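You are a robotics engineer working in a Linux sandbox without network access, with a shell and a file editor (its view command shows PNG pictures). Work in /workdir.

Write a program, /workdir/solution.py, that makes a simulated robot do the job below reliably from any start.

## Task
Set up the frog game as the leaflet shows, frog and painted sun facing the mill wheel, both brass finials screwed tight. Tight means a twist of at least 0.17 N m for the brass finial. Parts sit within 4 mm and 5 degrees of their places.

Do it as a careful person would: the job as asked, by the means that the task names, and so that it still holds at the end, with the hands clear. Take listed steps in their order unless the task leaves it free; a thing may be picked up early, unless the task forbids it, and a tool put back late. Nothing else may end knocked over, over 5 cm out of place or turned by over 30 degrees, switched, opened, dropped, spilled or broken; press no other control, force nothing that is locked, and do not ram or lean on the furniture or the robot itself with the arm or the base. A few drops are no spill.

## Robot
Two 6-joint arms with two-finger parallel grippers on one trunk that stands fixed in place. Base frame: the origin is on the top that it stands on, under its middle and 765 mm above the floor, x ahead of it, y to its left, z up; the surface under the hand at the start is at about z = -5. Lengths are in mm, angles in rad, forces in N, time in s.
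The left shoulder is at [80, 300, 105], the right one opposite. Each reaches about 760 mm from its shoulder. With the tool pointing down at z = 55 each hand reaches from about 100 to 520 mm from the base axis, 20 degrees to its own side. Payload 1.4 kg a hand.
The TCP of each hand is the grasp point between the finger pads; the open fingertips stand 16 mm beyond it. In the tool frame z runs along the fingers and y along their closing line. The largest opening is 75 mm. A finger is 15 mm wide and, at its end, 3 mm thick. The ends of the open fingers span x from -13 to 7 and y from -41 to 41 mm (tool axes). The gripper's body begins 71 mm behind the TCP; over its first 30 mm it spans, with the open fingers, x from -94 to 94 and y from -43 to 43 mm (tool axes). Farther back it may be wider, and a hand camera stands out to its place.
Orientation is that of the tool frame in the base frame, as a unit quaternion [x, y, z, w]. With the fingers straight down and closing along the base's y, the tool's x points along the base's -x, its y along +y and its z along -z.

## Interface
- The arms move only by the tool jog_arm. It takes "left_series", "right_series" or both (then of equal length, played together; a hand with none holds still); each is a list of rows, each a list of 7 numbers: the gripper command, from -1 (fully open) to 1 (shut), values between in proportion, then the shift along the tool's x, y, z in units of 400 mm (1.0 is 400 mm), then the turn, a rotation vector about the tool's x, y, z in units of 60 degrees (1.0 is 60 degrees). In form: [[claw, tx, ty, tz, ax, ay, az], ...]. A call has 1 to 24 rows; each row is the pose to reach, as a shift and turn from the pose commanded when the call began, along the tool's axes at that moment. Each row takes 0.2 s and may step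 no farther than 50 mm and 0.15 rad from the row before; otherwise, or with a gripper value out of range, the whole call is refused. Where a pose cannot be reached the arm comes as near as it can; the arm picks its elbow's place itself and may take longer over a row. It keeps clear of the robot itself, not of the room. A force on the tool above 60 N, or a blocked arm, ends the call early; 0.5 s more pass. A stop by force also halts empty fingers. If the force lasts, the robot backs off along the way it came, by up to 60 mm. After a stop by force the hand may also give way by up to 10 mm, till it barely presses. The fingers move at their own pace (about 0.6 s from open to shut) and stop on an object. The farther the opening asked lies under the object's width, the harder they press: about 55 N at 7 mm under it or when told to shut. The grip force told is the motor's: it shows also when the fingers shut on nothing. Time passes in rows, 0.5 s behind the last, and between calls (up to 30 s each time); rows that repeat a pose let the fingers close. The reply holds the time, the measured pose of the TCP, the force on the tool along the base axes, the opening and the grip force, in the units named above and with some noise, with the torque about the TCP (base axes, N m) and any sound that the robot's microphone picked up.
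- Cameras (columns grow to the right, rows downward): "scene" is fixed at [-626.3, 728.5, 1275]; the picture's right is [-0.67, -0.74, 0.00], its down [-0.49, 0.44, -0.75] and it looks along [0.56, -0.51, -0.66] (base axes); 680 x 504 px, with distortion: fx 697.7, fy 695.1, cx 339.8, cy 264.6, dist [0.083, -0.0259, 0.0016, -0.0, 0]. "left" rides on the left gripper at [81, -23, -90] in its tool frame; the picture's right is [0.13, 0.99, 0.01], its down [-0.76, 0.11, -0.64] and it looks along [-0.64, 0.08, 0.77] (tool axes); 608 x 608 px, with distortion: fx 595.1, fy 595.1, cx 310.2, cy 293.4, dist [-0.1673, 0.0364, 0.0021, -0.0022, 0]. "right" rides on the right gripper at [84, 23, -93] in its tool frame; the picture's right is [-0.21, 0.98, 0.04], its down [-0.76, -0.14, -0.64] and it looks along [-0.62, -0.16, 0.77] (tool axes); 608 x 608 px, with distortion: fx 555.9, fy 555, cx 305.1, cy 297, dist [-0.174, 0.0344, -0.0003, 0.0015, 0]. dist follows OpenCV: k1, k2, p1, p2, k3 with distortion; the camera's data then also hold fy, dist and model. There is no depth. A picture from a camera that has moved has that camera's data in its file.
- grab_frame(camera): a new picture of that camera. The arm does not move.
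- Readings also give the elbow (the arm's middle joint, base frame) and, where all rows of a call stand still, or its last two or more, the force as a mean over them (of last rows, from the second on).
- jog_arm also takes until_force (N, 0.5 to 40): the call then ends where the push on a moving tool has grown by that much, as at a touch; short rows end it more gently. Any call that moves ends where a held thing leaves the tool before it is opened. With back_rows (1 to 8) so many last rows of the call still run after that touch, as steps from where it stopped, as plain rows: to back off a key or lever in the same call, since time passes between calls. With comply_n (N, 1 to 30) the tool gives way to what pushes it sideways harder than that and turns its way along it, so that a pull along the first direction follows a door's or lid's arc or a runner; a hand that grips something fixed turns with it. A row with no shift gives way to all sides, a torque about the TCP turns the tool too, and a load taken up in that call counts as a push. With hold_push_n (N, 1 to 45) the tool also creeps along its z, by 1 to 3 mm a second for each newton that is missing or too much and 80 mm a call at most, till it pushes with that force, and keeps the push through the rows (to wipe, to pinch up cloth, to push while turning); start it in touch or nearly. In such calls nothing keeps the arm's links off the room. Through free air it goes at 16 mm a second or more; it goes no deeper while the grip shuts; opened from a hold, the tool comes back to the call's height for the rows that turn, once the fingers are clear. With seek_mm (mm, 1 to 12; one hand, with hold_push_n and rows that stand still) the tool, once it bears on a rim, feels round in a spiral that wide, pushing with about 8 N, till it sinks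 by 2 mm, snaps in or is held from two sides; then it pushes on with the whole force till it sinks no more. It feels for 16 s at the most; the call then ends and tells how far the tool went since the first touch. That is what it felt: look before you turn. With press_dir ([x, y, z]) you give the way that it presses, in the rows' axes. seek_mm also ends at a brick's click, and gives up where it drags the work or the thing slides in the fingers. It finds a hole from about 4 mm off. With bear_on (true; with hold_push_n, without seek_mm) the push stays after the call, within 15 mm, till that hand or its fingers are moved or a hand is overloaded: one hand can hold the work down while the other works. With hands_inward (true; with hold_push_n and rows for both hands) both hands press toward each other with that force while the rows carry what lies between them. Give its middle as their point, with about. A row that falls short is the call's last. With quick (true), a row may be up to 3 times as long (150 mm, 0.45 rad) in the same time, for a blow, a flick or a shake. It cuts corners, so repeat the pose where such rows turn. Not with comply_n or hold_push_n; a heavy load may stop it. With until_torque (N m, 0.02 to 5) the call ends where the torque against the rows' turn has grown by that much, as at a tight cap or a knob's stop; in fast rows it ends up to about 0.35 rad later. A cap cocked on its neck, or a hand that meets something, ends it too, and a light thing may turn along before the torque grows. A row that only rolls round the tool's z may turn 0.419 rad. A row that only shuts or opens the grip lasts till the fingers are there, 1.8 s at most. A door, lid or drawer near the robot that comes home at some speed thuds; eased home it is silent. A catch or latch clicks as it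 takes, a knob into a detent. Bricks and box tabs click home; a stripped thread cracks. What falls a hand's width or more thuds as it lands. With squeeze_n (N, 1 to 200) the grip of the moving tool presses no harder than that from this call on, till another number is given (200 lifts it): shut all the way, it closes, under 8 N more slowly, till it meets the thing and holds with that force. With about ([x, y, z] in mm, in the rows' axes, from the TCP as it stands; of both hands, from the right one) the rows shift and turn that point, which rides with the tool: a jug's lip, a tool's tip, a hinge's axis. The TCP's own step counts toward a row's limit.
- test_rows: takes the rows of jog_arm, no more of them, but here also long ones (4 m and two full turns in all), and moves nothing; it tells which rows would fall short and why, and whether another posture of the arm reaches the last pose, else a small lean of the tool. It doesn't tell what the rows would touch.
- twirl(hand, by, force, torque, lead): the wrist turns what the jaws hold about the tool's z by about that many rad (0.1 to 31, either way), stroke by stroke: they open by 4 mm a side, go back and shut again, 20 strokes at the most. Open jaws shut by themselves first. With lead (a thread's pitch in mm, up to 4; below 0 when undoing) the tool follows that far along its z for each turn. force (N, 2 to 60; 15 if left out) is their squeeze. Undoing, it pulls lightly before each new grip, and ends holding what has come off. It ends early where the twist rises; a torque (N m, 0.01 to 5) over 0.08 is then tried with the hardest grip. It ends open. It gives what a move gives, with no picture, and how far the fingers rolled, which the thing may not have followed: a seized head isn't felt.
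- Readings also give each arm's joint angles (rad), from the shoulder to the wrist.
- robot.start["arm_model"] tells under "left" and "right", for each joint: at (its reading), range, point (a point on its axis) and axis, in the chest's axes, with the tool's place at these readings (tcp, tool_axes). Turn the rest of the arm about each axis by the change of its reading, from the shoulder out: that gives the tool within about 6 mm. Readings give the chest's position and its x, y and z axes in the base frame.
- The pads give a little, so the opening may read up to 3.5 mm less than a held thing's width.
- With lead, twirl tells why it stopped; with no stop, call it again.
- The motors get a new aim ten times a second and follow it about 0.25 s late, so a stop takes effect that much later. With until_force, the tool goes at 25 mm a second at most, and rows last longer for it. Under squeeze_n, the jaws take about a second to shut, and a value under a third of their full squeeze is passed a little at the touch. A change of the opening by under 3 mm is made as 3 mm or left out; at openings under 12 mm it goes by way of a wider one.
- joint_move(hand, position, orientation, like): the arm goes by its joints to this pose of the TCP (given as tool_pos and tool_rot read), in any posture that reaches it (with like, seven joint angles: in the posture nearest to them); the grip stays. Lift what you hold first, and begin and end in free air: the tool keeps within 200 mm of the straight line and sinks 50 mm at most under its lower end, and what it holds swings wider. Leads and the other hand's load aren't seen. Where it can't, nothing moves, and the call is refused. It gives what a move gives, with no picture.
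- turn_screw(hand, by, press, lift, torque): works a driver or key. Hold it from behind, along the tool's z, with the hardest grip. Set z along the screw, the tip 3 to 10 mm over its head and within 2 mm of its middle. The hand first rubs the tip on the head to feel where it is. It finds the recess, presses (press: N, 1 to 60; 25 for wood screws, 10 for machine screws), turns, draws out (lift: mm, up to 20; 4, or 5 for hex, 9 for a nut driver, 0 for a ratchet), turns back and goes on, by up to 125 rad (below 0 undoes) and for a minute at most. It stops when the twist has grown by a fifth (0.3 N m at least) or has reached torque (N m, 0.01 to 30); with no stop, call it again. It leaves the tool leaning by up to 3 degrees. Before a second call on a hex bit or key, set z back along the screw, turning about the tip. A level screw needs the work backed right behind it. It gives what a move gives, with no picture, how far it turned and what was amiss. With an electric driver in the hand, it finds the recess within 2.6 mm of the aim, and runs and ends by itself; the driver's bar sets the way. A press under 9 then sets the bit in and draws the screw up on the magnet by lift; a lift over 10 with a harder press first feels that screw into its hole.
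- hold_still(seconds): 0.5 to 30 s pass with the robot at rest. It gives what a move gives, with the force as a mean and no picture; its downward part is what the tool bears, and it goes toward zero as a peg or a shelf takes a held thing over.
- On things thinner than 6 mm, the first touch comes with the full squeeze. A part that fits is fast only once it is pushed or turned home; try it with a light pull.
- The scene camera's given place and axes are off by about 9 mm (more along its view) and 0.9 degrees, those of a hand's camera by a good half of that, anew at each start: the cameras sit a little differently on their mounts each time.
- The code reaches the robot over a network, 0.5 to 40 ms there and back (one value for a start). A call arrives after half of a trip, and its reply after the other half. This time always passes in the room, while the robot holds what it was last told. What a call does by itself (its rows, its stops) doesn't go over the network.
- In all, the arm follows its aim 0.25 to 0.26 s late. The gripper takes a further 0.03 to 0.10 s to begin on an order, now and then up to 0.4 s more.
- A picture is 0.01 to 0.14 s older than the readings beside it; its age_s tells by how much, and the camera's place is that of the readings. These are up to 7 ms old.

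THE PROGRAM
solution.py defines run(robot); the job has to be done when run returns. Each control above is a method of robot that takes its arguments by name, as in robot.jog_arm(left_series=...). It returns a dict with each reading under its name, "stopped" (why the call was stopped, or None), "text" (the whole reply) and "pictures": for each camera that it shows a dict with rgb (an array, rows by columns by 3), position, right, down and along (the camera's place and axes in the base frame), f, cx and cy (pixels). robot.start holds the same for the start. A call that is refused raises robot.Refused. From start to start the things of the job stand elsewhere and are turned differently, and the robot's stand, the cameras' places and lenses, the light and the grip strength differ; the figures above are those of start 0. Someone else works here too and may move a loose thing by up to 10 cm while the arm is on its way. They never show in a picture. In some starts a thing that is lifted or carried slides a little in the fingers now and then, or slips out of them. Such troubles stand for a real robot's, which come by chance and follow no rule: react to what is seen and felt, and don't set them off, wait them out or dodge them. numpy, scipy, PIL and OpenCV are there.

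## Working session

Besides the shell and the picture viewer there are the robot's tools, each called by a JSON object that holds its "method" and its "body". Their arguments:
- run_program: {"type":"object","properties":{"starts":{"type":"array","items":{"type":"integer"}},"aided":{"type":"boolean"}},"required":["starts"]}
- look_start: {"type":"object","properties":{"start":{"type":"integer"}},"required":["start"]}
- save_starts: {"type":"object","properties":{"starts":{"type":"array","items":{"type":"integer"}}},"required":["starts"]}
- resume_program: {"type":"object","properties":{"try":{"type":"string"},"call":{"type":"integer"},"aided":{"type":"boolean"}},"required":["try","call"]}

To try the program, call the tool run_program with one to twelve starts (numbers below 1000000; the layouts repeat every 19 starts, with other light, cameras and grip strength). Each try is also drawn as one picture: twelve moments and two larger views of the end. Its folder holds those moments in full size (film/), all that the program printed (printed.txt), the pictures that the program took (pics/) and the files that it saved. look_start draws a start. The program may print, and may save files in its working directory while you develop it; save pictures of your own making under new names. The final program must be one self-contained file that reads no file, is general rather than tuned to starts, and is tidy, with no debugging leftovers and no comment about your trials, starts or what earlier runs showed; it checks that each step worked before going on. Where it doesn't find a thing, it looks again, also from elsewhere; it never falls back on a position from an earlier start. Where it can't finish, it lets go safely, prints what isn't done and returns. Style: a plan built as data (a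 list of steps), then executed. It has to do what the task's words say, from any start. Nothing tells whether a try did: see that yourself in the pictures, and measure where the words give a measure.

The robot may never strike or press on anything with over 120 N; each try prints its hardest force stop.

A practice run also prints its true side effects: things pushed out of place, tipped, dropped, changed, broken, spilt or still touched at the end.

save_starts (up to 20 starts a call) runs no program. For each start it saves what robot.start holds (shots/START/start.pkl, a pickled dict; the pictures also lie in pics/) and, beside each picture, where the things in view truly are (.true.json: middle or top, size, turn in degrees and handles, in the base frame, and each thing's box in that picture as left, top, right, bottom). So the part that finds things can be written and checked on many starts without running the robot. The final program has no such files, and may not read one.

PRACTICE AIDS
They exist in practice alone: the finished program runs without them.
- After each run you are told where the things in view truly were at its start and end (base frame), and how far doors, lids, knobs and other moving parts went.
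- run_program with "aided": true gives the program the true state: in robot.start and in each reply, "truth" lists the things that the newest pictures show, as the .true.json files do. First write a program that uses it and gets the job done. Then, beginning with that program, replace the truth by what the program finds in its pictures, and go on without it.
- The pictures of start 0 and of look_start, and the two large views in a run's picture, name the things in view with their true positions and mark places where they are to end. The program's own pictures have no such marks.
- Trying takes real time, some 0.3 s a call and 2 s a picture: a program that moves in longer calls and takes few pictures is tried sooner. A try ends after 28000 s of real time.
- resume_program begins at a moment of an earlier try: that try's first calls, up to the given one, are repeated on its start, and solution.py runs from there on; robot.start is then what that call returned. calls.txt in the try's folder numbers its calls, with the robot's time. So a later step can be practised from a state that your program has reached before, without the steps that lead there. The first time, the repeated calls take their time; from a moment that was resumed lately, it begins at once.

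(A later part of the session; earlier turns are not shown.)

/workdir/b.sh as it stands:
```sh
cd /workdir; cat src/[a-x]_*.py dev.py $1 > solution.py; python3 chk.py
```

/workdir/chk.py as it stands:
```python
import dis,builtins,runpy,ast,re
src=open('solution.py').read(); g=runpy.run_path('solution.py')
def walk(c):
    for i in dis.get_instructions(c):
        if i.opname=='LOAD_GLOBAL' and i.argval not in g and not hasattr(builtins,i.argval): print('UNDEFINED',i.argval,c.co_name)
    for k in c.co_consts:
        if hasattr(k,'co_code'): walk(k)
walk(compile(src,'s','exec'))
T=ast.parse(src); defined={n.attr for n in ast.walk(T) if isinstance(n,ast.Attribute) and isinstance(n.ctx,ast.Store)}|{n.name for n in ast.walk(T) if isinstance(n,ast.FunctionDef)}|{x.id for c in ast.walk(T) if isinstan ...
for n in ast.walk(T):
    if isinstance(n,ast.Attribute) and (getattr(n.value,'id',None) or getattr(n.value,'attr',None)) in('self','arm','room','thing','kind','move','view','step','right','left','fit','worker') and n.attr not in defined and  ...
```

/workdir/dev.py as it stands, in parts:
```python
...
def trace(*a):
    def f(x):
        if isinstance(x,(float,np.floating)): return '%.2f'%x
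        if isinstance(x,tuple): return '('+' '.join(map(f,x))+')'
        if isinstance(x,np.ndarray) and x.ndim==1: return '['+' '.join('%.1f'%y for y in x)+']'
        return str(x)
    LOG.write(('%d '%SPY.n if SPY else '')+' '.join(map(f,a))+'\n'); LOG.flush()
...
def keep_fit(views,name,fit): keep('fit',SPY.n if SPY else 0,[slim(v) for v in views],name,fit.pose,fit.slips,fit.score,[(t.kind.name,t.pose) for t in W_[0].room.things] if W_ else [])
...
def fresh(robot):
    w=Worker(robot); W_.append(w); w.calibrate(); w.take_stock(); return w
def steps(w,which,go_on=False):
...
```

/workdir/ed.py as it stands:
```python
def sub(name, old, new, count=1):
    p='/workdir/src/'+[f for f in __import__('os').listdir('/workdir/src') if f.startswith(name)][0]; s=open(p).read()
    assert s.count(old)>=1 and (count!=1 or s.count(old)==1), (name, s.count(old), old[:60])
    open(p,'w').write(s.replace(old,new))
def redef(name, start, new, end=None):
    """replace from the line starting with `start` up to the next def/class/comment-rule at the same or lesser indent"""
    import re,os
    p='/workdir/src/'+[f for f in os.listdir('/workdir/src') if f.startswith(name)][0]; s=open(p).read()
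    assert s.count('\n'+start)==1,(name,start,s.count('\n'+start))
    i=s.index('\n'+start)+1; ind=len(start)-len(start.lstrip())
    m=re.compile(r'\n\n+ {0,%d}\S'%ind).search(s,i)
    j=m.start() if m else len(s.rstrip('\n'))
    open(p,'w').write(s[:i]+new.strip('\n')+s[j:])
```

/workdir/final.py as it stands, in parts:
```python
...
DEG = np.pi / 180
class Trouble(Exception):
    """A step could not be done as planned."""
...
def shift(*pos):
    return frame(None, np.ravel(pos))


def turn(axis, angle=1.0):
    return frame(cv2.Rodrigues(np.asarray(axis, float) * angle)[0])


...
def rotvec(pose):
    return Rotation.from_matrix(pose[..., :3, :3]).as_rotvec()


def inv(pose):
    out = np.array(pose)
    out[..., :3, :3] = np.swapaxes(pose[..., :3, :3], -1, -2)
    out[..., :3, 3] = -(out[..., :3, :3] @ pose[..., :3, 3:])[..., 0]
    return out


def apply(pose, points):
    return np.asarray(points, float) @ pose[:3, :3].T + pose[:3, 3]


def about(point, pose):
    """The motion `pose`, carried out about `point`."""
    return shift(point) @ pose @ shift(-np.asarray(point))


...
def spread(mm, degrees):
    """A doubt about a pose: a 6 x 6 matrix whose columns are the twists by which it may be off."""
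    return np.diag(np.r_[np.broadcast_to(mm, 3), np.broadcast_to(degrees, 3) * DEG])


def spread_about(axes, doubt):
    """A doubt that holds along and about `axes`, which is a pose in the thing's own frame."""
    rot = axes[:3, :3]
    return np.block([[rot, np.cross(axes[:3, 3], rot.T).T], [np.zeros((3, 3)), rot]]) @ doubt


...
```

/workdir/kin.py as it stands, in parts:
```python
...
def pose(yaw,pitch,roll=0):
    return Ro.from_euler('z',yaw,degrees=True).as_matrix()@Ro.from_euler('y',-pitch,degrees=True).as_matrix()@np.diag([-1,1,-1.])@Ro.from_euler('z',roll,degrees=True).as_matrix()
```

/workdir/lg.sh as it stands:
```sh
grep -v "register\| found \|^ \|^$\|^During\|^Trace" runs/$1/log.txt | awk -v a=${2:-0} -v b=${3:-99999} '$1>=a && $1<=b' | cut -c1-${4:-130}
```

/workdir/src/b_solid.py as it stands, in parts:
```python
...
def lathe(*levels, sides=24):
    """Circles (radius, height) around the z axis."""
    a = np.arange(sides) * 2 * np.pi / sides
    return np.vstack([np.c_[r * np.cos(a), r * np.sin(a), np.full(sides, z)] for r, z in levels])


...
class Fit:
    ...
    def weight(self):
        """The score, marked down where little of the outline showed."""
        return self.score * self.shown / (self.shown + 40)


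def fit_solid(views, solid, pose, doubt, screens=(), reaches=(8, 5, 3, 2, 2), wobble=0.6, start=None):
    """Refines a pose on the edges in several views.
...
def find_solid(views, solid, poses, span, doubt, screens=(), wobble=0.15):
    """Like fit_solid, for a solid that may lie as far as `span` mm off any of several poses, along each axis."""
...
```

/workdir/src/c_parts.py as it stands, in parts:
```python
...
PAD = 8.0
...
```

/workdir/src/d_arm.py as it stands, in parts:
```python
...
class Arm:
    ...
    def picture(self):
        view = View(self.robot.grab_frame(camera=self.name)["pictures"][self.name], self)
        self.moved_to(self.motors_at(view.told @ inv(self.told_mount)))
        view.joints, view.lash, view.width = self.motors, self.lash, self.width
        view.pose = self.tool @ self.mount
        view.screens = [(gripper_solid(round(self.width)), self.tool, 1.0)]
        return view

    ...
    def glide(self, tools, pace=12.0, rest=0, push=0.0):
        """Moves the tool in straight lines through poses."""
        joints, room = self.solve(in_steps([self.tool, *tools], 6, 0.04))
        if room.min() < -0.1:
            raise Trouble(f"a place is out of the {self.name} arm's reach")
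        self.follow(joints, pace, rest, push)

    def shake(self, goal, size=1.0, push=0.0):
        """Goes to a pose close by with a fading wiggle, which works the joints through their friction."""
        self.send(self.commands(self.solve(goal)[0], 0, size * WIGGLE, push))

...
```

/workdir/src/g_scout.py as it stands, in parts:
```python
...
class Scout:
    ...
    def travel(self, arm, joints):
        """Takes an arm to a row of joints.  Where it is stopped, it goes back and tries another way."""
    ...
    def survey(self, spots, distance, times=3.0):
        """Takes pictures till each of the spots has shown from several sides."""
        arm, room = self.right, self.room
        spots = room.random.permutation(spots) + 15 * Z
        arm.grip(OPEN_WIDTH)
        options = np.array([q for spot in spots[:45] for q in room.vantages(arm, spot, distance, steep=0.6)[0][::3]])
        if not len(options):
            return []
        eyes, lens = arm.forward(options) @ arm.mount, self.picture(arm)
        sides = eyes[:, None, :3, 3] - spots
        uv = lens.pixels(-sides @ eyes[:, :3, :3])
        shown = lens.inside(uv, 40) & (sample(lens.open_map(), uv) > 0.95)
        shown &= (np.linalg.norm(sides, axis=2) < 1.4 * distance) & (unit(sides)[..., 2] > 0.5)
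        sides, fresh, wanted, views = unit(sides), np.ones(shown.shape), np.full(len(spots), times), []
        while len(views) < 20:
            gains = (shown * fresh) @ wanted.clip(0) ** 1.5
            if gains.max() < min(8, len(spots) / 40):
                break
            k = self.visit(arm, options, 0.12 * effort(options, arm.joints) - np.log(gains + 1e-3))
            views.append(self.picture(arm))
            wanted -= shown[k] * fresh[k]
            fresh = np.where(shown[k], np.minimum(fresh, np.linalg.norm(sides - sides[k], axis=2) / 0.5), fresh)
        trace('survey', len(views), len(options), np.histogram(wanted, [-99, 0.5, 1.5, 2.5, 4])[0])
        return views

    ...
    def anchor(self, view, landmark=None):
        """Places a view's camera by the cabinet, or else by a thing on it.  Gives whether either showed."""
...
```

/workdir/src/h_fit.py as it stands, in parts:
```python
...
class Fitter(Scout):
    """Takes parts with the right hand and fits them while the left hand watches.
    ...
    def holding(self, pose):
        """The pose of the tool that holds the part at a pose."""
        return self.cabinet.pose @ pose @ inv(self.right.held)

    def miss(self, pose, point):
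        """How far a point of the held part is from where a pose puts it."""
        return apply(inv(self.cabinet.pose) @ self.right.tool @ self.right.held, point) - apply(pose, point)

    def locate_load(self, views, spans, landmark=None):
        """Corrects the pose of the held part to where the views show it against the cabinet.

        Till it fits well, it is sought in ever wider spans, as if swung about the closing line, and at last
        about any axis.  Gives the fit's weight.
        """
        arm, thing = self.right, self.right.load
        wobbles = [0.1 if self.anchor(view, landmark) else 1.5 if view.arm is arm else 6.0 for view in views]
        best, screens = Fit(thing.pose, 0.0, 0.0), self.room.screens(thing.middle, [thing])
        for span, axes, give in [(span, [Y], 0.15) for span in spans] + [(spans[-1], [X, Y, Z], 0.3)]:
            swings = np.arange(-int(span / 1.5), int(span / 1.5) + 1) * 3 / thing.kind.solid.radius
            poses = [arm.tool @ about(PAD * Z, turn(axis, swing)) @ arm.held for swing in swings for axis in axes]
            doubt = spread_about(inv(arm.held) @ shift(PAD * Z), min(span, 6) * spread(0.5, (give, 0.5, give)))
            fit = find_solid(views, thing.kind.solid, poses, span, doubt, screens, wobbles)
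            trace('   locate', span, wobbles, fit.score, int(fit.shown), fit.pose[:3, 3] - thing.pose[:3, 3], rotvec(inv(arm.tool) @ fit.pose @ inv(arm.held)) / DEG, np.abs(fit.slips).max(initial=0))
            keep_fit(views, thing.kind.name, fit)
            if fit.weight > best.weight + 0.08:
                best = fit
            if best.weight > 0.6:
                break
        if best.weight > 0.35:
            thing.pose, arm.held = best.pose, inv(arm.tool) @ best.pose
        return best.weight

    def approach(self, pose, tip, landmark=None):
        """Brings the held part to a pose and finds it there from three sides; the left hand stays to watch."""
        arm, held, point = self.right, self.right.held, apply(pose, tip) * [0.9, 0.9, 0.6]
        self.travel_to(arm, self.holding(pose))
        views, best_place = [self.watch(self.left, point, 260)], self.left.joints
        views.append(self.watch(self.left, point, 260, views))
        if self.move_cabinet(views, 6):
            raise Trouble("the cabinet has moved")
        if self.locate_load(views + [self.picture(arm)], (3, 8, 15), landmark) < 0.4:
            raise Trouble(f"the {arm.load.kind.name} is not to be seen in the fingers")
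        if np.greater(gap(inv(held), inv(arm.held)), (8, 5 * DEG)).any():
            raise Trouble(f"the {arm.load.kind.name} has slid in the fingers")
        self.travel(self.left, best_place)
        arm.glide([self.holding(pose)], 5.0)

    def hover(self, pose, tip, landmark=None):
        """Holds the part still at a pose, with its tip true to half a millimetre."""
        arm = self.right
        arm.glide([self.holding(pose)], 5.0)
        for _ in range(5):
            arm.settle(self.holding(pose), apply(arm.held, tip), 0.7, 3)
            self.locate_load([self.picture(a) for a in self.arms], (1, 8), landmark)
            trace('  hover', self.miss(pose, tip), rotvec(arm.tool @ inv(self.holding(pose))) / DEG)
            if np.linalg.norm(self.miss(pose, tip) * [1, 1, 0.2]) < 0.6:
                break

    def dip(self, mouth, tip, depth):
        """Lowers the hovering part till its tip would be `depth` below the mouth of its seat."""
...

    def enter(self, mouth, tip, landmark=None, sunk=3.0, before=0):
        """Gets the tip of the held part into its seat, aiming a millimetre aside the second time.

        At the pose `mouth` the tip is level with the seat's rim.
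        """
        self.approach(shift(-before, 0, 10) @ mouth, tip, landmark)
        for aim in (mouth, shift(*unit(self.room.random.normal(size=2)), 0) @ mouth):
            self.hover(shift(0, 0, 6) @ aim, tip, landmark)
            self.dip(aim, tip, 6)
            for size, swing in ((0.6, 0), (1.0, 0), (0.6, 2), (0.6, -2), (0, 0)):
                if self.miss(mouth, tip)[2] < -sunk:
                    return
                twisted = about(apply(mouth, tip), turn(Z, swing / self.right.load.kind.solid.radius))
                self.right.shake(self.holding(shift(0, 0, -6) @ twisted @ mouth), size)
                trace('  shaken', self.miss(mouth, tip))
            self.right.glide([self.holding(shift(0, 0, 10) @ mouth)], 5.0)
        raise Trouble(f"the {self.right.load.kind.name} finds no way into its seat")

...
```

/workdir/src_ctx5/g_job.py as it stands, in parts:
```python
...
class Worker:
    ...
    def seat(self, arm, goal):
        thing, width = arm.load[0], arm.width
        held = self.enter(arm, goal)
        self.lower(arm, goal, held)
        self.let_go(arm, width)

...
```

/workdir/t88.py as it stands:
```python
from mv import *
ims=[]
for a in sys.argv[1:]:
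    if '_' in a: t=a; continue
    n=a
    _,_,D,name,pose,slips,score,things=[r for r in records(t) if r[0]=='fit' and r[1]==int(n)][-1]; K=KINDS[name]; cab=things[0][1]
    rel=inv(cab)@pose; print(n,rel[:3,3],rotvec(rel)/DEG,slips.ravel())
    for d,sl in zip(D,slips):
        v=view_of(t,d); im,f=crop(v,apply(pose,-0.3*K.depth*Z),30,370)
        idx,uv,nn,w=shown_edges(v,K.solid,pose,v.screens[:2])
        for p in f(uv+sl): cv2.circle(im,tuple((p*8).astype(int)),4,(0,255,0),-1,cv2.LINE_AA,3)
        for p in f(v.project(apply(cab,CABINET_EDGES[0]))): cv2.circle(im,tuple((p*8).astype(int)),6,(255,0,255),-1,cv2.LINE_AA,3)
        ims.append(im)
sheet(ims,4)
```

```bash
cd /workdir && sh lg.sh 054_start110 275 400 120 | grep -v "locate 8\|cabinet" | awk '{printf "%s | ", $0}' | sed 's/  */ /g; s/\[0.1, 0.1\]//g'; echo; python3 t88.py 057_start119 287 301 054_start110 290
```

```text
275 examine fork 0.70 387.48 (1.58 0.03) 1.98 | 275 move 0 0.47 0 the left mill fork | 278 take fork 12 0.78 117.95 [-0.1 0.1 0.3] | 280 shut 11.50 [0.9 -0.1 -1.4] | 281 lift 0 [-1.6 1.1 -3.0] | 282 weight 0.29 11.30 | 282 ## held | 290 locate 3 [0.1, 0.1, 0.1] 0.72 253 [-0.1 -0.1 1.6] [0.2 3.2 0.0] 0.05 | 298 locate 1  0.72 169 [-0.2 1.1 -0.3] [0.0 -0.2 0.0] 0.09 | 298 hover [-0.4 0.5 -0.9] [0.0 -0.0 -0.0] | 301 locate 1  0.73 170 [-0.2 -0.4 -0.4] [-0.0 -0.1 0.0] 0.06 | 301 hover [-0.3 0.1 -0.6] [-0.0 0.1 -0.2] | 305 dip [0.5 0.1 0.4] | 306 shaken [0.6 0.4 0.4] | 307 shaken [0.7 0.3 0.3] | 308 shaken [0.7 0.1 0.2] | 309 shaken [0.8 1.2 0.3] | 310 shaken [0.8 0.3 0.2] | 315 locate 1  0.71 170 [-0.2 0.1 -0.7] [-0.0 -0.0 0.0] 0.02 | 315 hover [0.1 0.2 -1.2] [0.1 -0.1 -0.2] | 319 dip [0.0 -0.3 1.0] | 320 shaken [0.8 -1.1 1.1] | 321 shaken [0.8 -1.1 0.8] | 322 shaken [0.6 -1.4 0.9] | 323 shaken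 [1.1 -1.1 0.9] | 324 shaken [0.9 -1.3 0.9] | 325 AGAIN the fork finds no way into its seat | 334 locate 3 [0.1, 0.1, 0.1] 0.72 247 [-0.1 -0.2 -0.4] [-0.2 -0.1 -0.0] 0.04 | 340 locate 1  0.73 170 [0.0 0.5 -0.6] [-0.0 0.1 -0.0] 0.10 | 340 hover [-0.6 0.4 -1.1] [-0.0 0.2 -0.1] | 344 locate 1  0.71 170 [-0.1 -0.5 -0.6] [-0.0 -0.1 -0.0] 0.07 | 344 hover [-0.7 -0.2 -0.3] [0.0 -0.1 -0.1] | 347 locate 1  0.73 169 [0.1 0.1 -0.2] [-0.0 0.1 0.0] 0.09 | 347 hover [-0.2 0.1 -0.7] [0.0 0.4 -0.1] | 351 dip [0.7 0.0 0.2] | 352 shaken [0.7 0.2 0.2] | 353 shaken [0.8 -0.2 0.2] | 354 shaken [0.7 -0.7 0.2] | 355 shaken [0.9 0.7 -0.0] | 356 shaken [0.6 0.2 0.1] | 361 locate 1  0.74 167 [-0.3 -1.1 -0.5] [-0.0 0.0 -0.0] 0.09 | 361 hover [-0.6 -1.4 -1.3] [-0.1 0.2 -0.0] | 364 locate 1  0.74 170 [-0.2 1.1 -0.3] [-0.0 0.1 -0.0] 0.03 | 364 hover [-0.3 0.7 -0.7] [0.0 0.3 -0.3] | 367 locate 1  0.72 170 [0.2 -0.6 -0.3] [-0.0 0.0 -0.0] 0.09 | 367 hover [0.0 -0.5 -0.0] [-0.1 0.2 -0.2] | 371 dip [0.3 -0.1 0.4] | 372 shaken [0.5 -0.6 0.3] | 373 shaken [0.6 -0.8 0.2] | 374 shaken [0.9 -1.1 0.1] | 375 shaken [0.6 0.7 0.2] | 376 shaken [0.9 -0.5 0.2] | 377 AGAIN the fork finds no way into its seat | 387 locate 3 [0.1, 0.1, 0.1] 0.69 253 [-0.0 0.7 -0.4] [-0.1 -0.1 0.0] 0.06 | 387 locate 15 [0.1, 0.1, 0.1] 0.70 255 [0.1 0.6 -0.5] [-0.1 -1.0 0.3] 0.07 | 387 locate 15 [0.1, 0.1, 0.1] 0.69 257 [0.1 0.6 -0.8] [0.1 -2.9 0.4] 0.11 | 396 locate 1  0.72 171 [-0.0 -0.1 -0.2] [-0.0 0.0 0.0] 0.08 | 396 hover [1.3 0.2 0.7] [0.0 0.1 -0.1] | 399 locate 1  0.73 170 [-0.2 -0.2 -0.4] [-0.0 -0.1 -0.0] 0.10 | 399 hover [-0.3 0.0 -0.5] [0.0 0.1 -0.0] | 
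287 [-88.34  26.94  24.57] [-0.19 -0.62  0.15] [-0.03 -0.02 -0.    0.02 -0.02  0.01]
301 [-84.75  26.88  19.34] [ 0.2   0.53 -1.51] [ 0.02 -0.04 -0.03  0.  ]
290 [-84.4   26.03  26.2 ] [-0.13  3.3   0.01] [-0.03 -0.05  0.01 -0.04  0.04  0.01]
```

View /workdir/v/a.png

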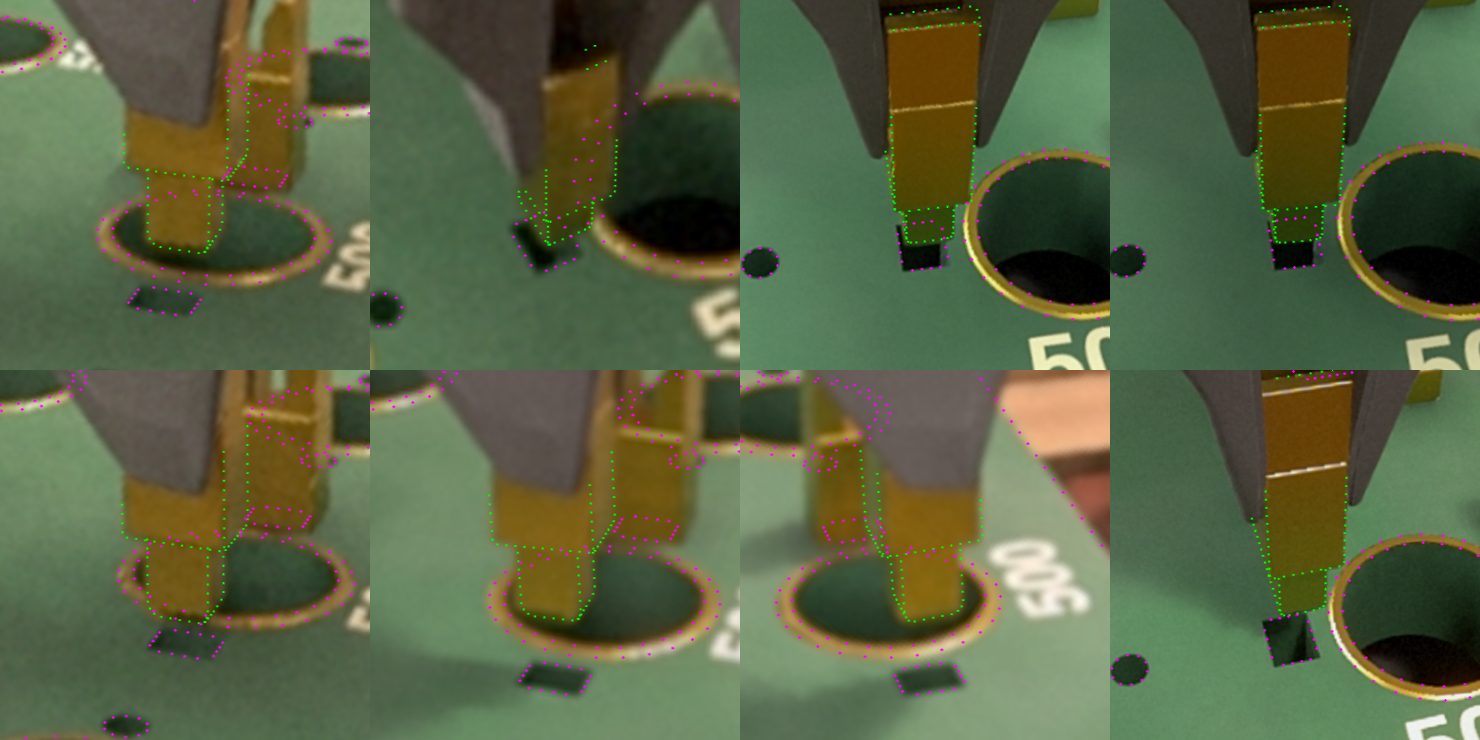

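```bash
cd /workdir && cat > e6.py <<'EOF'
from ed import *
redef('h','    def locate_load','''
    def correct_load(self, fit):
        if fit.weight > 0.35:
            self.right.load.pose, self.right.held = fit.pose, inv(self.right.tool) @ fit.pose

    def locate_load(self, views, spans, wobbles=0.1):
        """Corrects the pose of the held part to where anchored views show it.

        Till it fits well, it is sought in ever wider spans, as if swung about the closing line, and at last
        about any axis.  Gives the fit's weight.
        """
        arm, thing = self.right, self.right.load
        best, screens = Fit(thing.pose, 0.0, 0.0), self.room.screens(thing.middle, [thing])
        for span, axes, give in [(span, [Y], 0.15) for span in spans] + [(spans[-1], [X, Y, Z], 0.3)]:
            swings = np.arange(-int(span / 1.5), int(span / 1.5) + 1) * 3 / thing.kind.solid.radius
            poses = [arm.tool @ about(PAD * Z, turn(axis, swing)) @ arm.held for swing in swings for axis in axes]
            doubt = spread_about(inv(arm.held) @ shift(PAD * Z), min(span, 6) * spread(0.5, (give, 0.5, give)))
            fit = find_solid(views, thing.kind.solid, poses, span, doubt, screens, wobbles)
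            trace('   locate', span, list(np.broadcast_to(wobbles, len(views)).tolist()), fit.score, int(fit.shown), fit.pose[:3, 3] - thing.pose[:3, 3], rotvec(inv(arm.tool) @ fit.pose @ inv(arm.held)) / DEG, np.abs(fit.slips).max(initial=0))
            keep_fit(views, thing.kind.name, fit)
            if fit.weight > best.weight + 0.08:
                best = fit
            if best.weight > 0.6:
                break
        self.correct_load(best)
        return best.weight

    def triangulate(self, views):
        """Corrects the place of the held part, but not its turn, by anchored views from two sides."""
        thing = self.right.load
        screens = self.room.screens(thing.middle, [thing])
        near = fit_solid(views, thing.kind.solid, thing.pose, spread(0.5, 0.1), screens, (3, 2, 2), 0.1)
        far = find_solid(views, thing.kind.solid, thing.pose, 6, spread(2, 0.1), screens, 0.1)
        trace('   triangulate', near.weight, near.pose[:3, 3] - thing.pose[:3, 3], far.weight, far.pose[:3, 3] - thing.pose[:3, 3])
        self.correct_load(far if far.weight > near.weight + 0.05 else near)
''')
sub('h','''        if self.locate_load(views + [self.picture(arm)], (3, 8, 15), landmark) < 0.4:
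''','''        views.append(self.picture(arm))
        anchored = [self.anchor(view, landmark) for view in views]
        if self.locate_load(views, (3, 8, 15), np.where(anchored, 0.1, 1.5)) < 0.4:
''')
sub('h','''        self.travel(self.left, best_place)
''','''        if not anchored[2]:
            self.triangulate(views[:2])
        self.travel(self.left, best_place)
''')
sub('h','''            self.locate_load([self.picture(a) for a in self.arms], (1, 8), landmark)
''','''            views = [view for view in map(self.picture, self.arms) if self.anchor(view, landmark)]
            if views:
                self.locate_load(views, (1, 8)[:len(views)])
''')
redef('h','    def enter','''
    def feel(self, mouth, tip, sunk):
        """Rubs the lowered tip round in ever wider spirals, twisting the part a little.  Gives whether it sank in."""
        arm = self.right
        for radius, swing in ((0, 0), (1.5, 0), (2.5, 1), (3.5, -1)):
            if self.miss(mouth, tip)[2] < -sunk:
                break
            aim = about(apply(mouth, tip), turn(Z, swing / arm.load.kind.solid.radius)) @ mouth
            if radius:
                spiral = radius * np.linspace(0.5, 1, 16) * np.exp(0.25j * np.pi * np.arange(16))
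                arm.glide([self.holding(shift(off.real, off.imag, -3) @ aim) for off in spiral], 1.5)
            arm.shake(self.holding(shift(0, 0, -6) @ aim), 0.6)
            trace('  shaken', radius, self.miss(mouth, tip))
        return self.miss(mouth, tip)[2] < -sunk

    def enter(self, mouth, tip, landmark=None, sunk=3.0, before=0):
        """Gets the tip of the held part into its seat.  At the pose `mouth` the tip is level with the seat's rim."""
        self.approach(shift(-before, 0, 10) @ mouth, tip, landmark)
        for _ in range(2):
            self.hover(shift(0, 0, 6) @ mouth, tip, landmark)
            self.dip(mouth, tip, 6)
            if self.feel(mouth, tip, sunk):
                return
            self.right.glide([self.holding(shift(0, 0, 10) @ mouth)], 5.0)
        raise Trouble(f"the {self.right.load.kind.name} finds no way into its seat")
''')
EOF
python3 e6.py; grep "## held\|## step" runs/057_start122/log.txt | tr '\n' ';' | sed 's/## //g'
cat > ex21.py <<'EOF'
def trial(w,mouth,tip,landmark=None,sunk=3.0,before=0):
    w.approach(shift(-before, 0, 10) @ mouth, tip, landmark); res=[]
    for r,a in [(1.5,0),(1.5,90),(1.5,180),(1.5,270),(2.7,45),(2.7,135),(2.7,225),(2.7,315)]:
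        aim=shift(r*np.cos(a*DEG),r*np.sin(a*DEG),0)@mouth
        w.hover(shift(0,0,6)@aim,tip,landmark); w.dip(aim,tip,6); n=SPY.n
        ok=w.feel(aim,tip,sunk); res.append((SPY.n-n+1)//2 if ok else 'X'); trace('RES',r,a,res[-1])
        w.right.glide([shift(0,0,14)@w.right.tool],5.0)
    print(w.right.load.kind.name,res)
def main(robot):
    w=fresh(robot); real=Fitter.enter; seen=set()
    def enter(self,*a,**k):
        name=self.right.load.kind.name
        if name not in seen: trial(self,*a,**k); seen.add(name)
        real(self,*a,**k)
    Fitter.enter=enter
    steps(w,[1,4,7,12])
EOF
sh b.sh ex21.py
```

```text
147 step 0 frog;186 held;247 step 1 fork;264 held;291 step 2 fork;310 held;337 step 3 wheel;354 held;383 step 4 bridge;403 held;659 held;698 step 5 bridge;740 held;776 step 6 post;794 held;828 step 7 post;847 held;1074 held;1107 step 8 panel;1127 held;1188 step 9 fence;1232 held;1285 step 10 fence;1329 held;1390 step 11 finial;1409 held;1596 step 12 finial;1612 held;ATTR? min 1368
ATTR? min 1003
ATTR? clip 1369
```

{"method": "run_program", "body": {"starts": [122,119], "aided": true}}

```text
start 122: the program ran to its end; ended at 2842 s after 1475 calls; force stops 0; side effects: none; picture: runs/058_start122/film.png
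truly, at the start (base frame, mm): frog game cabinet middle [448.0, -241.0, 27.0], turned -89.0 degrees; grooved post middle [298.0, -33.0, 74.0], turned 4.0 degrees; side fence middle [347.0, 97.0, 60.0], turned -81.0 degrees; mill fork middle [375.0, -432.0, 31.0], turned -89.0 degrees; arched bridge middle [187.0, -637.0, 9.0], turned -35.0 degrees; grooved post middle [436.0, -10.0, 74.0], turned 6.0 degrees; side fence middle [357.0, 38.0, 60.0], turned -81.0 degrees; mill fork middle [376.0, -492.0, 31.0], turned -89.0 degrees; arched bridge middle [442.0, -514.0, 13.0], turned 41.0 degrees; sun panel middle [338.0, 156.0, 73.0], turned 9.0 degrees; mill wheel middle [467.0, -594.0, 20.0], turned -125.0 degrees; brass frog middle [295.0, -519.0, 38.0], turned 56.0 degrees; brass finial middle [245.0, -416.0, 21.0], turned -5.0 degrees; brass finial middle [531.0, -536.0, 21.0], turned -42.0 degrees; unsealed sauce bottle middle [532.0, 306.0, 103.0], turned 54.0 degrees; crown capper middle [384.0, 463.0, 181.0], turned 1.0 degrees
truly, at the end (base frame, mm): frog game cabinet middle [449.0, -241.0, 27.0], turned -89.0 degrees; grooved post middle [557.0, -115.0, 98.0], turned 1.0 degrees; side fence middle [337.0, 93.0, 60.0], turned -83.0 degrees; mill fork middle [364.0, -269.0, 69.0], turned -88.0 degrees; arched bridge middle [365.0, -322.0, 70.0], turned 90.0 degrees; grooved post middle [422.0, -17.0, 74.0], turned 9.0 degrees; side fence middle [345.0, 33.0, 60.0], turned -83.0 degrees; mill fork middle [376.0, -492.0, 31.0], turned -89.0 degrees; arched bridge middle [442.0, -514.0, 13.0], turned 41.0 degrees; sun panel middle [330.0, 153.0, 73.0], turned 7.0 degrees; mill wheel middle [467.0, -594.0, 21.0], turned -125.0 degrees; brass frog middle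 [295.0, -519.0, 38.0], turned 56.0 degrees; brass finial middle [557.0, -115.0, 174.0], turned 104.0 degrees; brass finial middle [531.0, -536.0, 21.0], turned -42.0 degrees; capper bell middle [384.0, 448.0, 261.0], slid to -0.0 (shut 0.0, open 20.0); frog board middle [367.0, -522.0, 12.0], turned -89.0 degrees
truly, parts that move: capper bell slides from 0 (shut) to 20 (open) mm: -0 at the start, -0 to -0 on the way, -0 at the end
fork ['X', 'X', 3, 0, 'X', 5, 'X', 'X']
bridge ['X', 'X', 2, 3, 'X', 3, 0, 'X']
post ['X', 0, 0, 'X', 'X', 0, 0, 'X']
finial [0, 0, 0, 'X', 0, 0, 0, 'X']
 if thing.seat is step.seat)
    ^^^^^^
ValueError: not enough values to unpack (expected 1, got 0)

start 119: the program ran to its end; ended at 2482 s after 1355 calls; force stops 0; side effects: none; picture: runs/058_start119/film.png
truly, at the start (base frame, mm): frog game cabinet middle [441.0, -208.0, 29.0], turned -92.0 degrees; grooved post middle [265.0, 7.0, 77.0], turned 87.0 degrees; side fence middle [340.0, 124.0, 63.0], turned -93.0 degrees; mill fork middle [359.0, -395.0, 33.0], turned -92.0 degrees; arched bridge middle [136.0, -536.0, 23.0], turned -110.0 degrees; grooved post middle [405.0, 1.0, 77.0], turned -88.0 degrees; side fence middle [337.0, 64.0, 63.0], turned -93.0 degrees; mill fork middle [357.0, -455.0, 33.0], turned -92.0 degrees; arched bridge middle [314.0, -601.0, 15.0], turned -153.0 degrees; sun panel middle [343.0, 184.0, 76.0], turned 177.0 degrees; mill wheel middle [455.0, -513.0, 23.0], turned 138.0 degrees; brass frog middle [309.0, -403.0, 41.0], turned 174.0 degrees; brass finial middle [188.0, -378.0, 23.0], turned -100.0 degrees; brass finial middle [413.0, -382.0, 23.0], turned -24.0 degrees; unsealed sauce bottle middle [589.0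, 276.0, 105.0], turned 25.0 degrees; frog board middle [346.0, -484.0, 15.0], turned -92.0 degrees
truly, at the end (base frame, mm): frog game cabinet middle [440.0, -208.0, 29.0], turned -92.0 degrees; grooved post middle [555.0, -86.0, 101.0], turned -4.0 degrees; side fence middle [340.0, 124.0, 63.0], turned -93.0 degrees; mill fork middle [355.0, -232.0, 71.0], turned -91.0 degrees; arched bridge middle [353.0, -285.0, 73.0], turned -92.0 degrees; grooved post middle [405.0, 1.0, 77.0], turned -88.0 degrees; side fence middle [337.0, 64.0, 63.0], turned -93.0 degrees; mill fork middle [357.0, -455.0, 33.0], turned -92.0 degrees; arched bridge middle [314.0, -601.0, 15.0], turned -153.0 degrees; sun panel middle [343.0, 184.0, 76.0], turned 177.0 degrees; mill wheel middle [457.0, -511.0, 23.0], turned 138.0 degrees; brass frog middle [309.0, -403.0, 41.0], turned 174.0 degrees; brass finial middle [555.0, -86.0, 176.0], turned -76.0 degrees; brass finial middle [413.0, -382.0, 23.0], turned -24.0 degrees; fence board middle [339.0, 94.0, 18.0], turned -93.0 degrees; crown capper middle [410.0, 499.0, 183.0], turned -2.0 degrees
truly, parts that move: capper bell slides from 0 (shut) to 20 (open) mm: -0 at the start, -0 to -0 on the way, -0 at the end
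fork ['X', 'X', 0, 0, 'X', 'X', 3, 'X']
bridge [0, 5, 2, 1, 'X', 'X', 2, 'X']
post ['X', 'X', 0, 'X', 'X', 3, 0, 'X']
finial [0, 0, 0, 0, 0, 0, 1, 0]
 if thing.seat is step.seat)
    ^^^^^^
ValueError: not enough values to unpack (expected 1, got 0)
```

```bash
cd /workdir; for t in 058_start122 058_start119; do grep "dip\|shaken\|RES\|## step" runs/$t/log.txt | sed 's/^[0-9]* *//; s/shaken [0-9.]* //; s/\.50/.5/; s/\.70/.7/' | awk '{printf "%s ", $0; if ($1=="RES"||$1=="##") print ""}' | head -27; done
```

```text
## step 1 fork 
dip [0.9 0.0 -0.0] [0.9 -0.3 -0.2] [1.6 -0.2 -0.3] [1.7 -1.0 -0.1] [3.0 -1.4 -0.1] RES 1.5 0 X 
dip [0.6 0.1 -0.3] [0.6 -0.1 -0.1] [0.8 0.4 -0.2] [1.4 -0.1 -0.1] [2.3 -0.7 -0.0] RES 1.5 90 X 
dip [0.1 0.0 0.2] [0.3 0.0 0.2] [0.4 0.2 0.4] [1.6 0.2 -4.8] RES 1.5 180 3 
dip [-0.1 0.6 -5.9] RES 1.5 270 0 
dip [0.4 -0.1 0.2] [0.3 -0.2 0.3] [0.9 -0.2 0.2] [0.9 -0.1 0.3] [1.4 0.8 0.2] RES 2.7 45 X 
dip [0.2 0.1 0.0] [0.2 0.3 0.2] [0.1 -0.1 0.1] [2.5 -0.6 0.4] [1.5 -2.0 -5.8] RES 2.7 135 5 
dip [0.1 0.4 -0.1] [0.1 0.4 -0.1] [0.9 0.3 -0.1] [1.5 0.5 -0.1] [2.8 -0.2 -0.1] RES 2.7 225 X 
dip [0.2 -0.4 0.1] [0.1 -0.3 0.3] [1.0 -0.4 0.3] [1.9 -0.9 0.6] [2.3 -1.0 0.2] RES 2.7 315 X 
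dip [0.7 -0.5 -3.9] ## step 4 bridge 
dip [3.6 -0.5 -0.2] [3.0 -0.7 -0.6] [2.3 0.3 -0.5] [2.4 -0.8 -0.6] [1.1 -1.0 -0.4] RES 1.5 0 X 
dip [4.3 -0.7 -0.1] [3.1 0.3 -0.5] [4.1 -0.8 -0.1] [4.4 -0.4 -0.3] [1.9 -1.8 -0.6] RES 1.5 90 X 
dip [2.5 0.7 -0.0] [4.0 0.4 -0.1] [0.6 -0.4 -4.4] RES 1.5 180 2 
dip [0.2 0.0 -0.7] [0.3 -0.0 -0.7] [0.5 0.9 -0.8] [-0.9 0.5 -5.9] RES 1.5 270 3 
dip [2.0 -0.2 -0.2] [2.0 -0.2 -0.2] [1.9 -0.6 -0.4] [1.8 -1.6 -0.3] [-1.0 -1.9 -1.2] RES 2.7 45 X 
dip [1.3 -1.1 -1.8] [1.0 -1.4 -2.0] [1.1 -1.6 -2.8] [1.0 -2.7 -4.7] RES 2.7 135 3 
dip [1.1 0.7 -4.7] RES 2.7 225 0 
dip [2.8 -1.4 0.3] [3.0 -2.1 0.4] [4.5 -1.9 0.4] [3.6 -2.4 0.3] [0.3 -0.8 0.3] RES 2.7 315 X 
dip [0.3 0.2 -5.9] ## step 7 post 
dip [1.1 0.6 -0.4] [2.7 1.3 -0.5] [2.5 0.1 -0.8] [3.9 0.1 -0.7] [4.2 -1.4 -0.6] RES 1.5 0 X 
dip [-0.3 -0.8 -5.1] RES 1.5 90 0 
dip [1.2 0.1 -4.4] RES 1.5 180 0 
dip [1.3 0.8 -0.4] [1.5 0.9 -0.6] [3.3 0.4 -0.7] [2.4 -0.7 -0.2] [3.1 -0.7 -0.7] RES 1.5 270 X 
dip [2.5 1.1 -0.1] [2.7 1.0 -0.0] [3.3 0.5 0.2] [3.7 -0.6 -0.3] [4.4 -1.0 -0.1] RES 2.7 45 X 
dip [1.2 -0.9 -5.2] RES 2.7 135 0 
dip [1.8 1.3 -4.2] RES 2.7 225 0 
dip [3.0 0.7 -0.1] [3.9 0.2 -0.1] [3.6 0.6 -0.2] [3.5 1.2 -0.2] [4.0 1.5 -0.5] RES 2.7 315 X 
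## step 1 fork 
dip [-0.2 0.3 -0.5] [-0.1 0.4 -0.3] [0.2 -0.0 -0.2] [0.7 -0.8 -0.3] [1.6 -1.5 -0.2] RES 1.5 0 X 
dip [1.1 0.6 -0.3] [1.1 0.6 -0.2] [2.0 0.9 -0.2] [1.7 -0.4 -0.3] [2.2 -1.0 -0.1] RES 1.5 90 X 
dip [1.2 0.4 -5.5] RES 1.5 180 0 
dip [-0.1 0.8 -6.3] RES 1.5 270 0 
dip [-0.4 0.2 -0.1] [-0.2 0.1 -0.1] [-0.1 -0.3 -0.1] [0.7 -0.8 0.1] [1.7 -0.4 0.0] RES 2.7 45 X 
dip [-0.3 0.1 0.1] [-0.3 -0.1 0.1] [-0.0 0.1 -0.1] [0.6 0.2 -0.2] [1.2 -0.2 -0.1] RES 2.7 135 X 
dip [-0.5 -0.2 -0.1] [-0.5 -0.2 -0.2] [1.5 -0.0 -0.1] [1.7 1.4 -4.7] RES 2.7 225 3 
dip [0.1 -0.1 -0.2] [0.1 -0.1 -0.1] [0.3 -0.3 -0.2] [0.2 0.5 -0.0] [0.8 0.1 0.1] RES 2.7 315 X 
dip [0.1 0.2 -5.7] ## step 4 bridge 
dip [-0.2 0.0 -5.1] RES 1.5 0 0 
dip [0.1 0.2 -0.5] [0.2 0.7 -0.4] [0.1 0.5 -0.2] [0.7 -0.8 -2.7] [0.9 -1.5 -3.8] RES 1.5 90 5 
dip [0.7 -0.0 -0.1] [0.8 -0.1 -0.1] [1.9 -0.3 -5.8] RES 1.5 180 2 
dip [-0.5 -0.2 -0.1] [0.5 0.3 -5.4] RES 1.5 270 1 
dip [0.9 0.7 0.1] [0.7 0.6 -0.0] [1.4 0.7 0.2] [1.0 0.9 -0.0] [2.5 0.1 0.3] RES 2.7 45 X 
dip [0.4 0.2 -0.2] [0.5 0.3 -0.1] [0.8 0.1 -0.2] [0.6 1.5 -0.1] [1.5 -0.5 0.1] RES 2.7 135 X 
dip [0.6 0.5 -0.2] [0.7 0.4 -0.0] [2.3 0.5 -7.4] RES 2.7 225 2 
dip [0.6 -0.4 0.0] [1.7 -0.0 -0.3] [1.7 0.6 -0.3] [2.2 0.6 -0.2] [1.4 1.0 -0.6] RES 2.7 315 X 
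dip [0.3 -0.3 -6.2] ## step 7 post 
dip [3.5 1.3 -0.3] [3.7 1.4 -0.2] [3.5 1.1 -0.3] [2.9 -0.8 -0.5] [3.2 -0.9 -0.4] RES 1.5 0 X 
dip [1.7 1.0 -0.4] [1.9 0.6 -0.3] [1.8 0.7 -0.5] [3.8 0.9 -0.5] [3.5 -0.6 -0.3] RES 1.5 90 X 
dip [1.2 0.2 -8.0] RES 1.5 180 0 
dip [1.7 0.6 -0.5] [2.7 1.2 -0.6] [3.5 1.4 -0.8] [2.4 0.8 -0.4] [2.2 1.2 -0.9] RES 1.5 270 X 
dip [1.5 0.9 -0.1] [2.4 1.0 -0.1] [4.1 2.0 -0.3] [4.7 1.0 -0.2] [3.3 -0.8 -0.4] RES 2.7 45 X 
dip [1.9 0.9 -0.4] [1.7 0.6 -0.4] [4.2 -0.1 -0.6] [1.5 -0.8 -3.9] RES 2.7 135 3 
dip [1.7 1.3 -8.9] RES 2.7 225 0 
dip [1.8 0.2 -0.7] [2.0 0.6 -0.4] [2.8 1.2 -0.1] [2.5 1.3 -0.6] [3.2 2.0 -0.6] RES 2.7 315 X 
```

```bash
cd /workdir && cat > e7.py <<'EOF'
from ed import *
redef('h','    def feel','''
    def feel(self, mouth, tip, sunk):
        """Wiggles the tip on the rim at places all round its aim, pressing lightly.  Gives whether it sank in."""
        arm, places = self.right, np.vstack([np.zeros(3), lathe((-2.0, 0), sides=6)])
        for place, swing in zip(places, itertools.cycle((0, 1, -1))):
            if self.miss(mouth, tip)[2] < -sunk:
                break
            aim = shift(place) @ about(apply(mouth, tip), turn(Z, swing / arm.load.kind.solid.radius)) @ mouth
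            arm.shake(self.holding(aim), 1.0, -1.2 * Z)
            if self.miss(mouth, tip)[2] < -sunk / 2:
                arm.shake(self.holding(shift(0, 0, -6) @ mouth), 0.6)
            trace('  shaken', 0, self.miss(mouth, tip))
        return self.miss(mouth, tip)[2] < -sunk
''')
EOF
python3 e7.py; sed -i 's/steps(w,\[1,4,7,12\])/steps(w,[1,4,7])/; s/(SPY.n-n+1)\/\/2/SPY.n-n/' ex21.py; sh b.sh ex21.py
```

```text
ATTR? min 1368
ATTR? min 1003
ATTR? clip 1369
```

{"method": "run_program", "body": {"starts": [122,119], "aided": true}}

```text
start 122: the program ran to its end; ended at 1753 s after 920 calls; force stops 0; side effects: none; picture: runs/059_start122/film.png
truly, at the start (base frame, mm): frog game cabinet middle [448.0, -241.0, 27.0], turned -89.0 degrees; grooved post middle [298.0, -33.0, 74.0], turned 4.0 degrees; side fence middle [347.0, 97.0, 60.0], turned -81.0 degrees; mill fork middle [375.0, -432.0, 31.0], turned -89.0 degrees; arched bridge middle [187.0, -637.0, 9.0], turned -35.0 degrees; grooved post middle [436.0, -10.0, 74.0], turned 6.0 degrees; side fence middle [357.0, 38.0, 60.0], turned -81.0 degrees; mill fork middle [376.0, -492.0, 31.0], turned -89.0 degrees; arched bridge middle [442.0, -514.0, 13.0], turned 41.0 degrees; sun panel middle [338.0, 156.0, 73.0], turned 9.0 degrees; mill wheel middle [467.0, -594.0, 20.0], turned -125.0 degrees; brass frog middle [295.0, -519.0, 38.0], turned 56.0 degrees; brass finial middle [245.0, -416.0, 21.0], turned -5.0 degrees; brass finial middle [531.0, -536.0, 21.0], turned -42.0 degrees; unsealed sauce bottle middle [532.0, 306.0, 103.0], turned 54.0 degrees; crown capper middle [384.0, 463.0, 181.0], turned 1.0 degrees
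truly, at the end (base frame, mm): frog game cabinet middle [443.0, -240.0, 27.0], turned -91.0 degrees; grooved post middle [554.0, -116.0, 98.0], turned -1.0 degrees; side fence middle [347.0, 97.0, 60.0], turned -81.0 degrees; mill fork middle [357.0, -266.0, 69.0], turned -90.0 degrees; arched bridge middle [357.0, -319.0, 70.0], turned 89.0 degrees; grooved post middle [436.0, -10.0, 74.0], turned 6.0 degrees; side fence middle [357.0, 38.0, 60.0], turned -81.0 degrees; mill fork middle [376.0, -492.0, 31.0], turned -89.0 degrees; arched bridge middle [442.0, -514.0, 13.0], turned 41.0 degrees; sun panel middle [338.0, 156.0, 73.0], turned 9.0 degrees; mill wheel middle [467.0, -594.0, 21.0], turned -125.0 degrees; brass frog middle [295.0, -519.0, 38.0], turned 56.0 degrees; brass finial middle [245.0, -416.0, 21.0], turned -5.0 degrees; brass finial middle [531.0, -536.0, 21.0], turned -42.0 degrees; capper bell middle [384.0, 448.0, 261.0], slid to -0.0 (shut 0.0, open 20.0); crown capper middle [384.0, 463.0, 181.0], turned 1.0 degrees
truly, parts that move: capper bell slides from 0 (shut) to 20 (open) mm: -0 at the start, -0 to -0 on the way, -0 at the end
fork [0, 5, 0, 2, 4, 'X', 7, 8]
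bridge [4, 'X', 'X', 6, 7, 'X', 'X', 6]
post [0, 'X', 0, 0, 'X', 'X', 0, 3]

start 119: the program ran to its end; ended at 1418 s after 810 calls; force stops 0; side effects: none; picture: runs/059_start119/film.png
truly, at the start (base frame, mm): frog game cabinet middle [441.0, -208.0, 29.0], turned -92.0 degrees; grooved post middle [265.0, 7.0, 77.0], turned 87.0 degrees; side fence middle [340.0, 124.0, 63.0], turned -93.0 degrees; mill fork middle [359.0, -395.0, 33.0], turned -92.0 degrees; arched bridge middle [136.0, -536.0, 23.0], turned -110.0 degrees; grooved post middle [405.0, 1.0, 77.0], turned -88.0 degrees; side fence middle [337.0, 64.0, 63.0], turned -93.0 degrees; mill fork middle [357.0, -455.0, 33.0], turned -92.0 degrees; arched bridge middle [314.0, -601.0, 15.0], turned -153.0 degrees; sun panel middle [343.0, 184.0, 76.0], turned 177.0 degrees; mill wheel middle [455.0, -513.0, 23.0], turned 138.0 degrees; brass frog middle [309.0, -403.0, 41.0], turned 174.0 degrees; brass finial middle [188.0, -378.0, 23.0], turned -100.0 degrees; brass finial middle [413.0, -382.0, 23.0], turned -24.0 degrees; unsealed sauce bottle middle [589.0, 276.0, 105.0], turned 25.0 degrees; frog board middle [346.0, -484.0, 15.0], turned -92.0 degrees
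truly, at the end (base frame, mm): frog game cabinet middle [441.0, -208.0, 29.0], turned -92.0 degrees; grooved post middle [555.0, -86.0, 101.0], turned -3.0 degrees; side fence middle [340.0, 124.0, 63.0], turned -93.0 degrees; mill fork middle [355.0, -232.0, 71.0], turned -91.0 degrees; arched bridge middle [353.0, -284.0, 73.0], turned -92.0 degrees; grooved post middle [405.0, 1.0, 77.0], turned -88.0 degrees; side fence middle [337.0, 64.0, 63.0], turned -93.0 degrees; mill fork middle [357.0, -455.0, 33.0], turned -92.0 degrees; arched bridge middle [314.0, -601.0, 15.0], turned -153.0 degrees; sun panel middle [343.0, 184.0, 76.0], turned 177.0 degrees; mill wheel middle [457.0, -511.0, 23.0], turned 138.0 degrees; brass frog middle [309.0, -403.0, 41.0], turned 174.0 degrees; brass finial middle [188.0, -378.0, 23.0], turned -100.0 degrees; brass finial middle [413.0, -382.0, 23.0], turned -24.0 degrees; crown capper middle [410.0, 499.0, 183.0], turned -2.0 degrees; frog board middle [346.0, -484.0, 15.0], turned -92.0 degrees
truly, parts that move: capper bell slides from 0 (shut) to 20 (open) mm: -0 at the start, -0 to -0 on the way, -0 at the end
fork [2, 5, 7, 0, 7, 6, 7, 'X']
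bridge [0, 0, 5, 0, 2, 'X', 0, 8]
post [2, 'X', 0, 'X', 2, 0, 'X', 'X']
```

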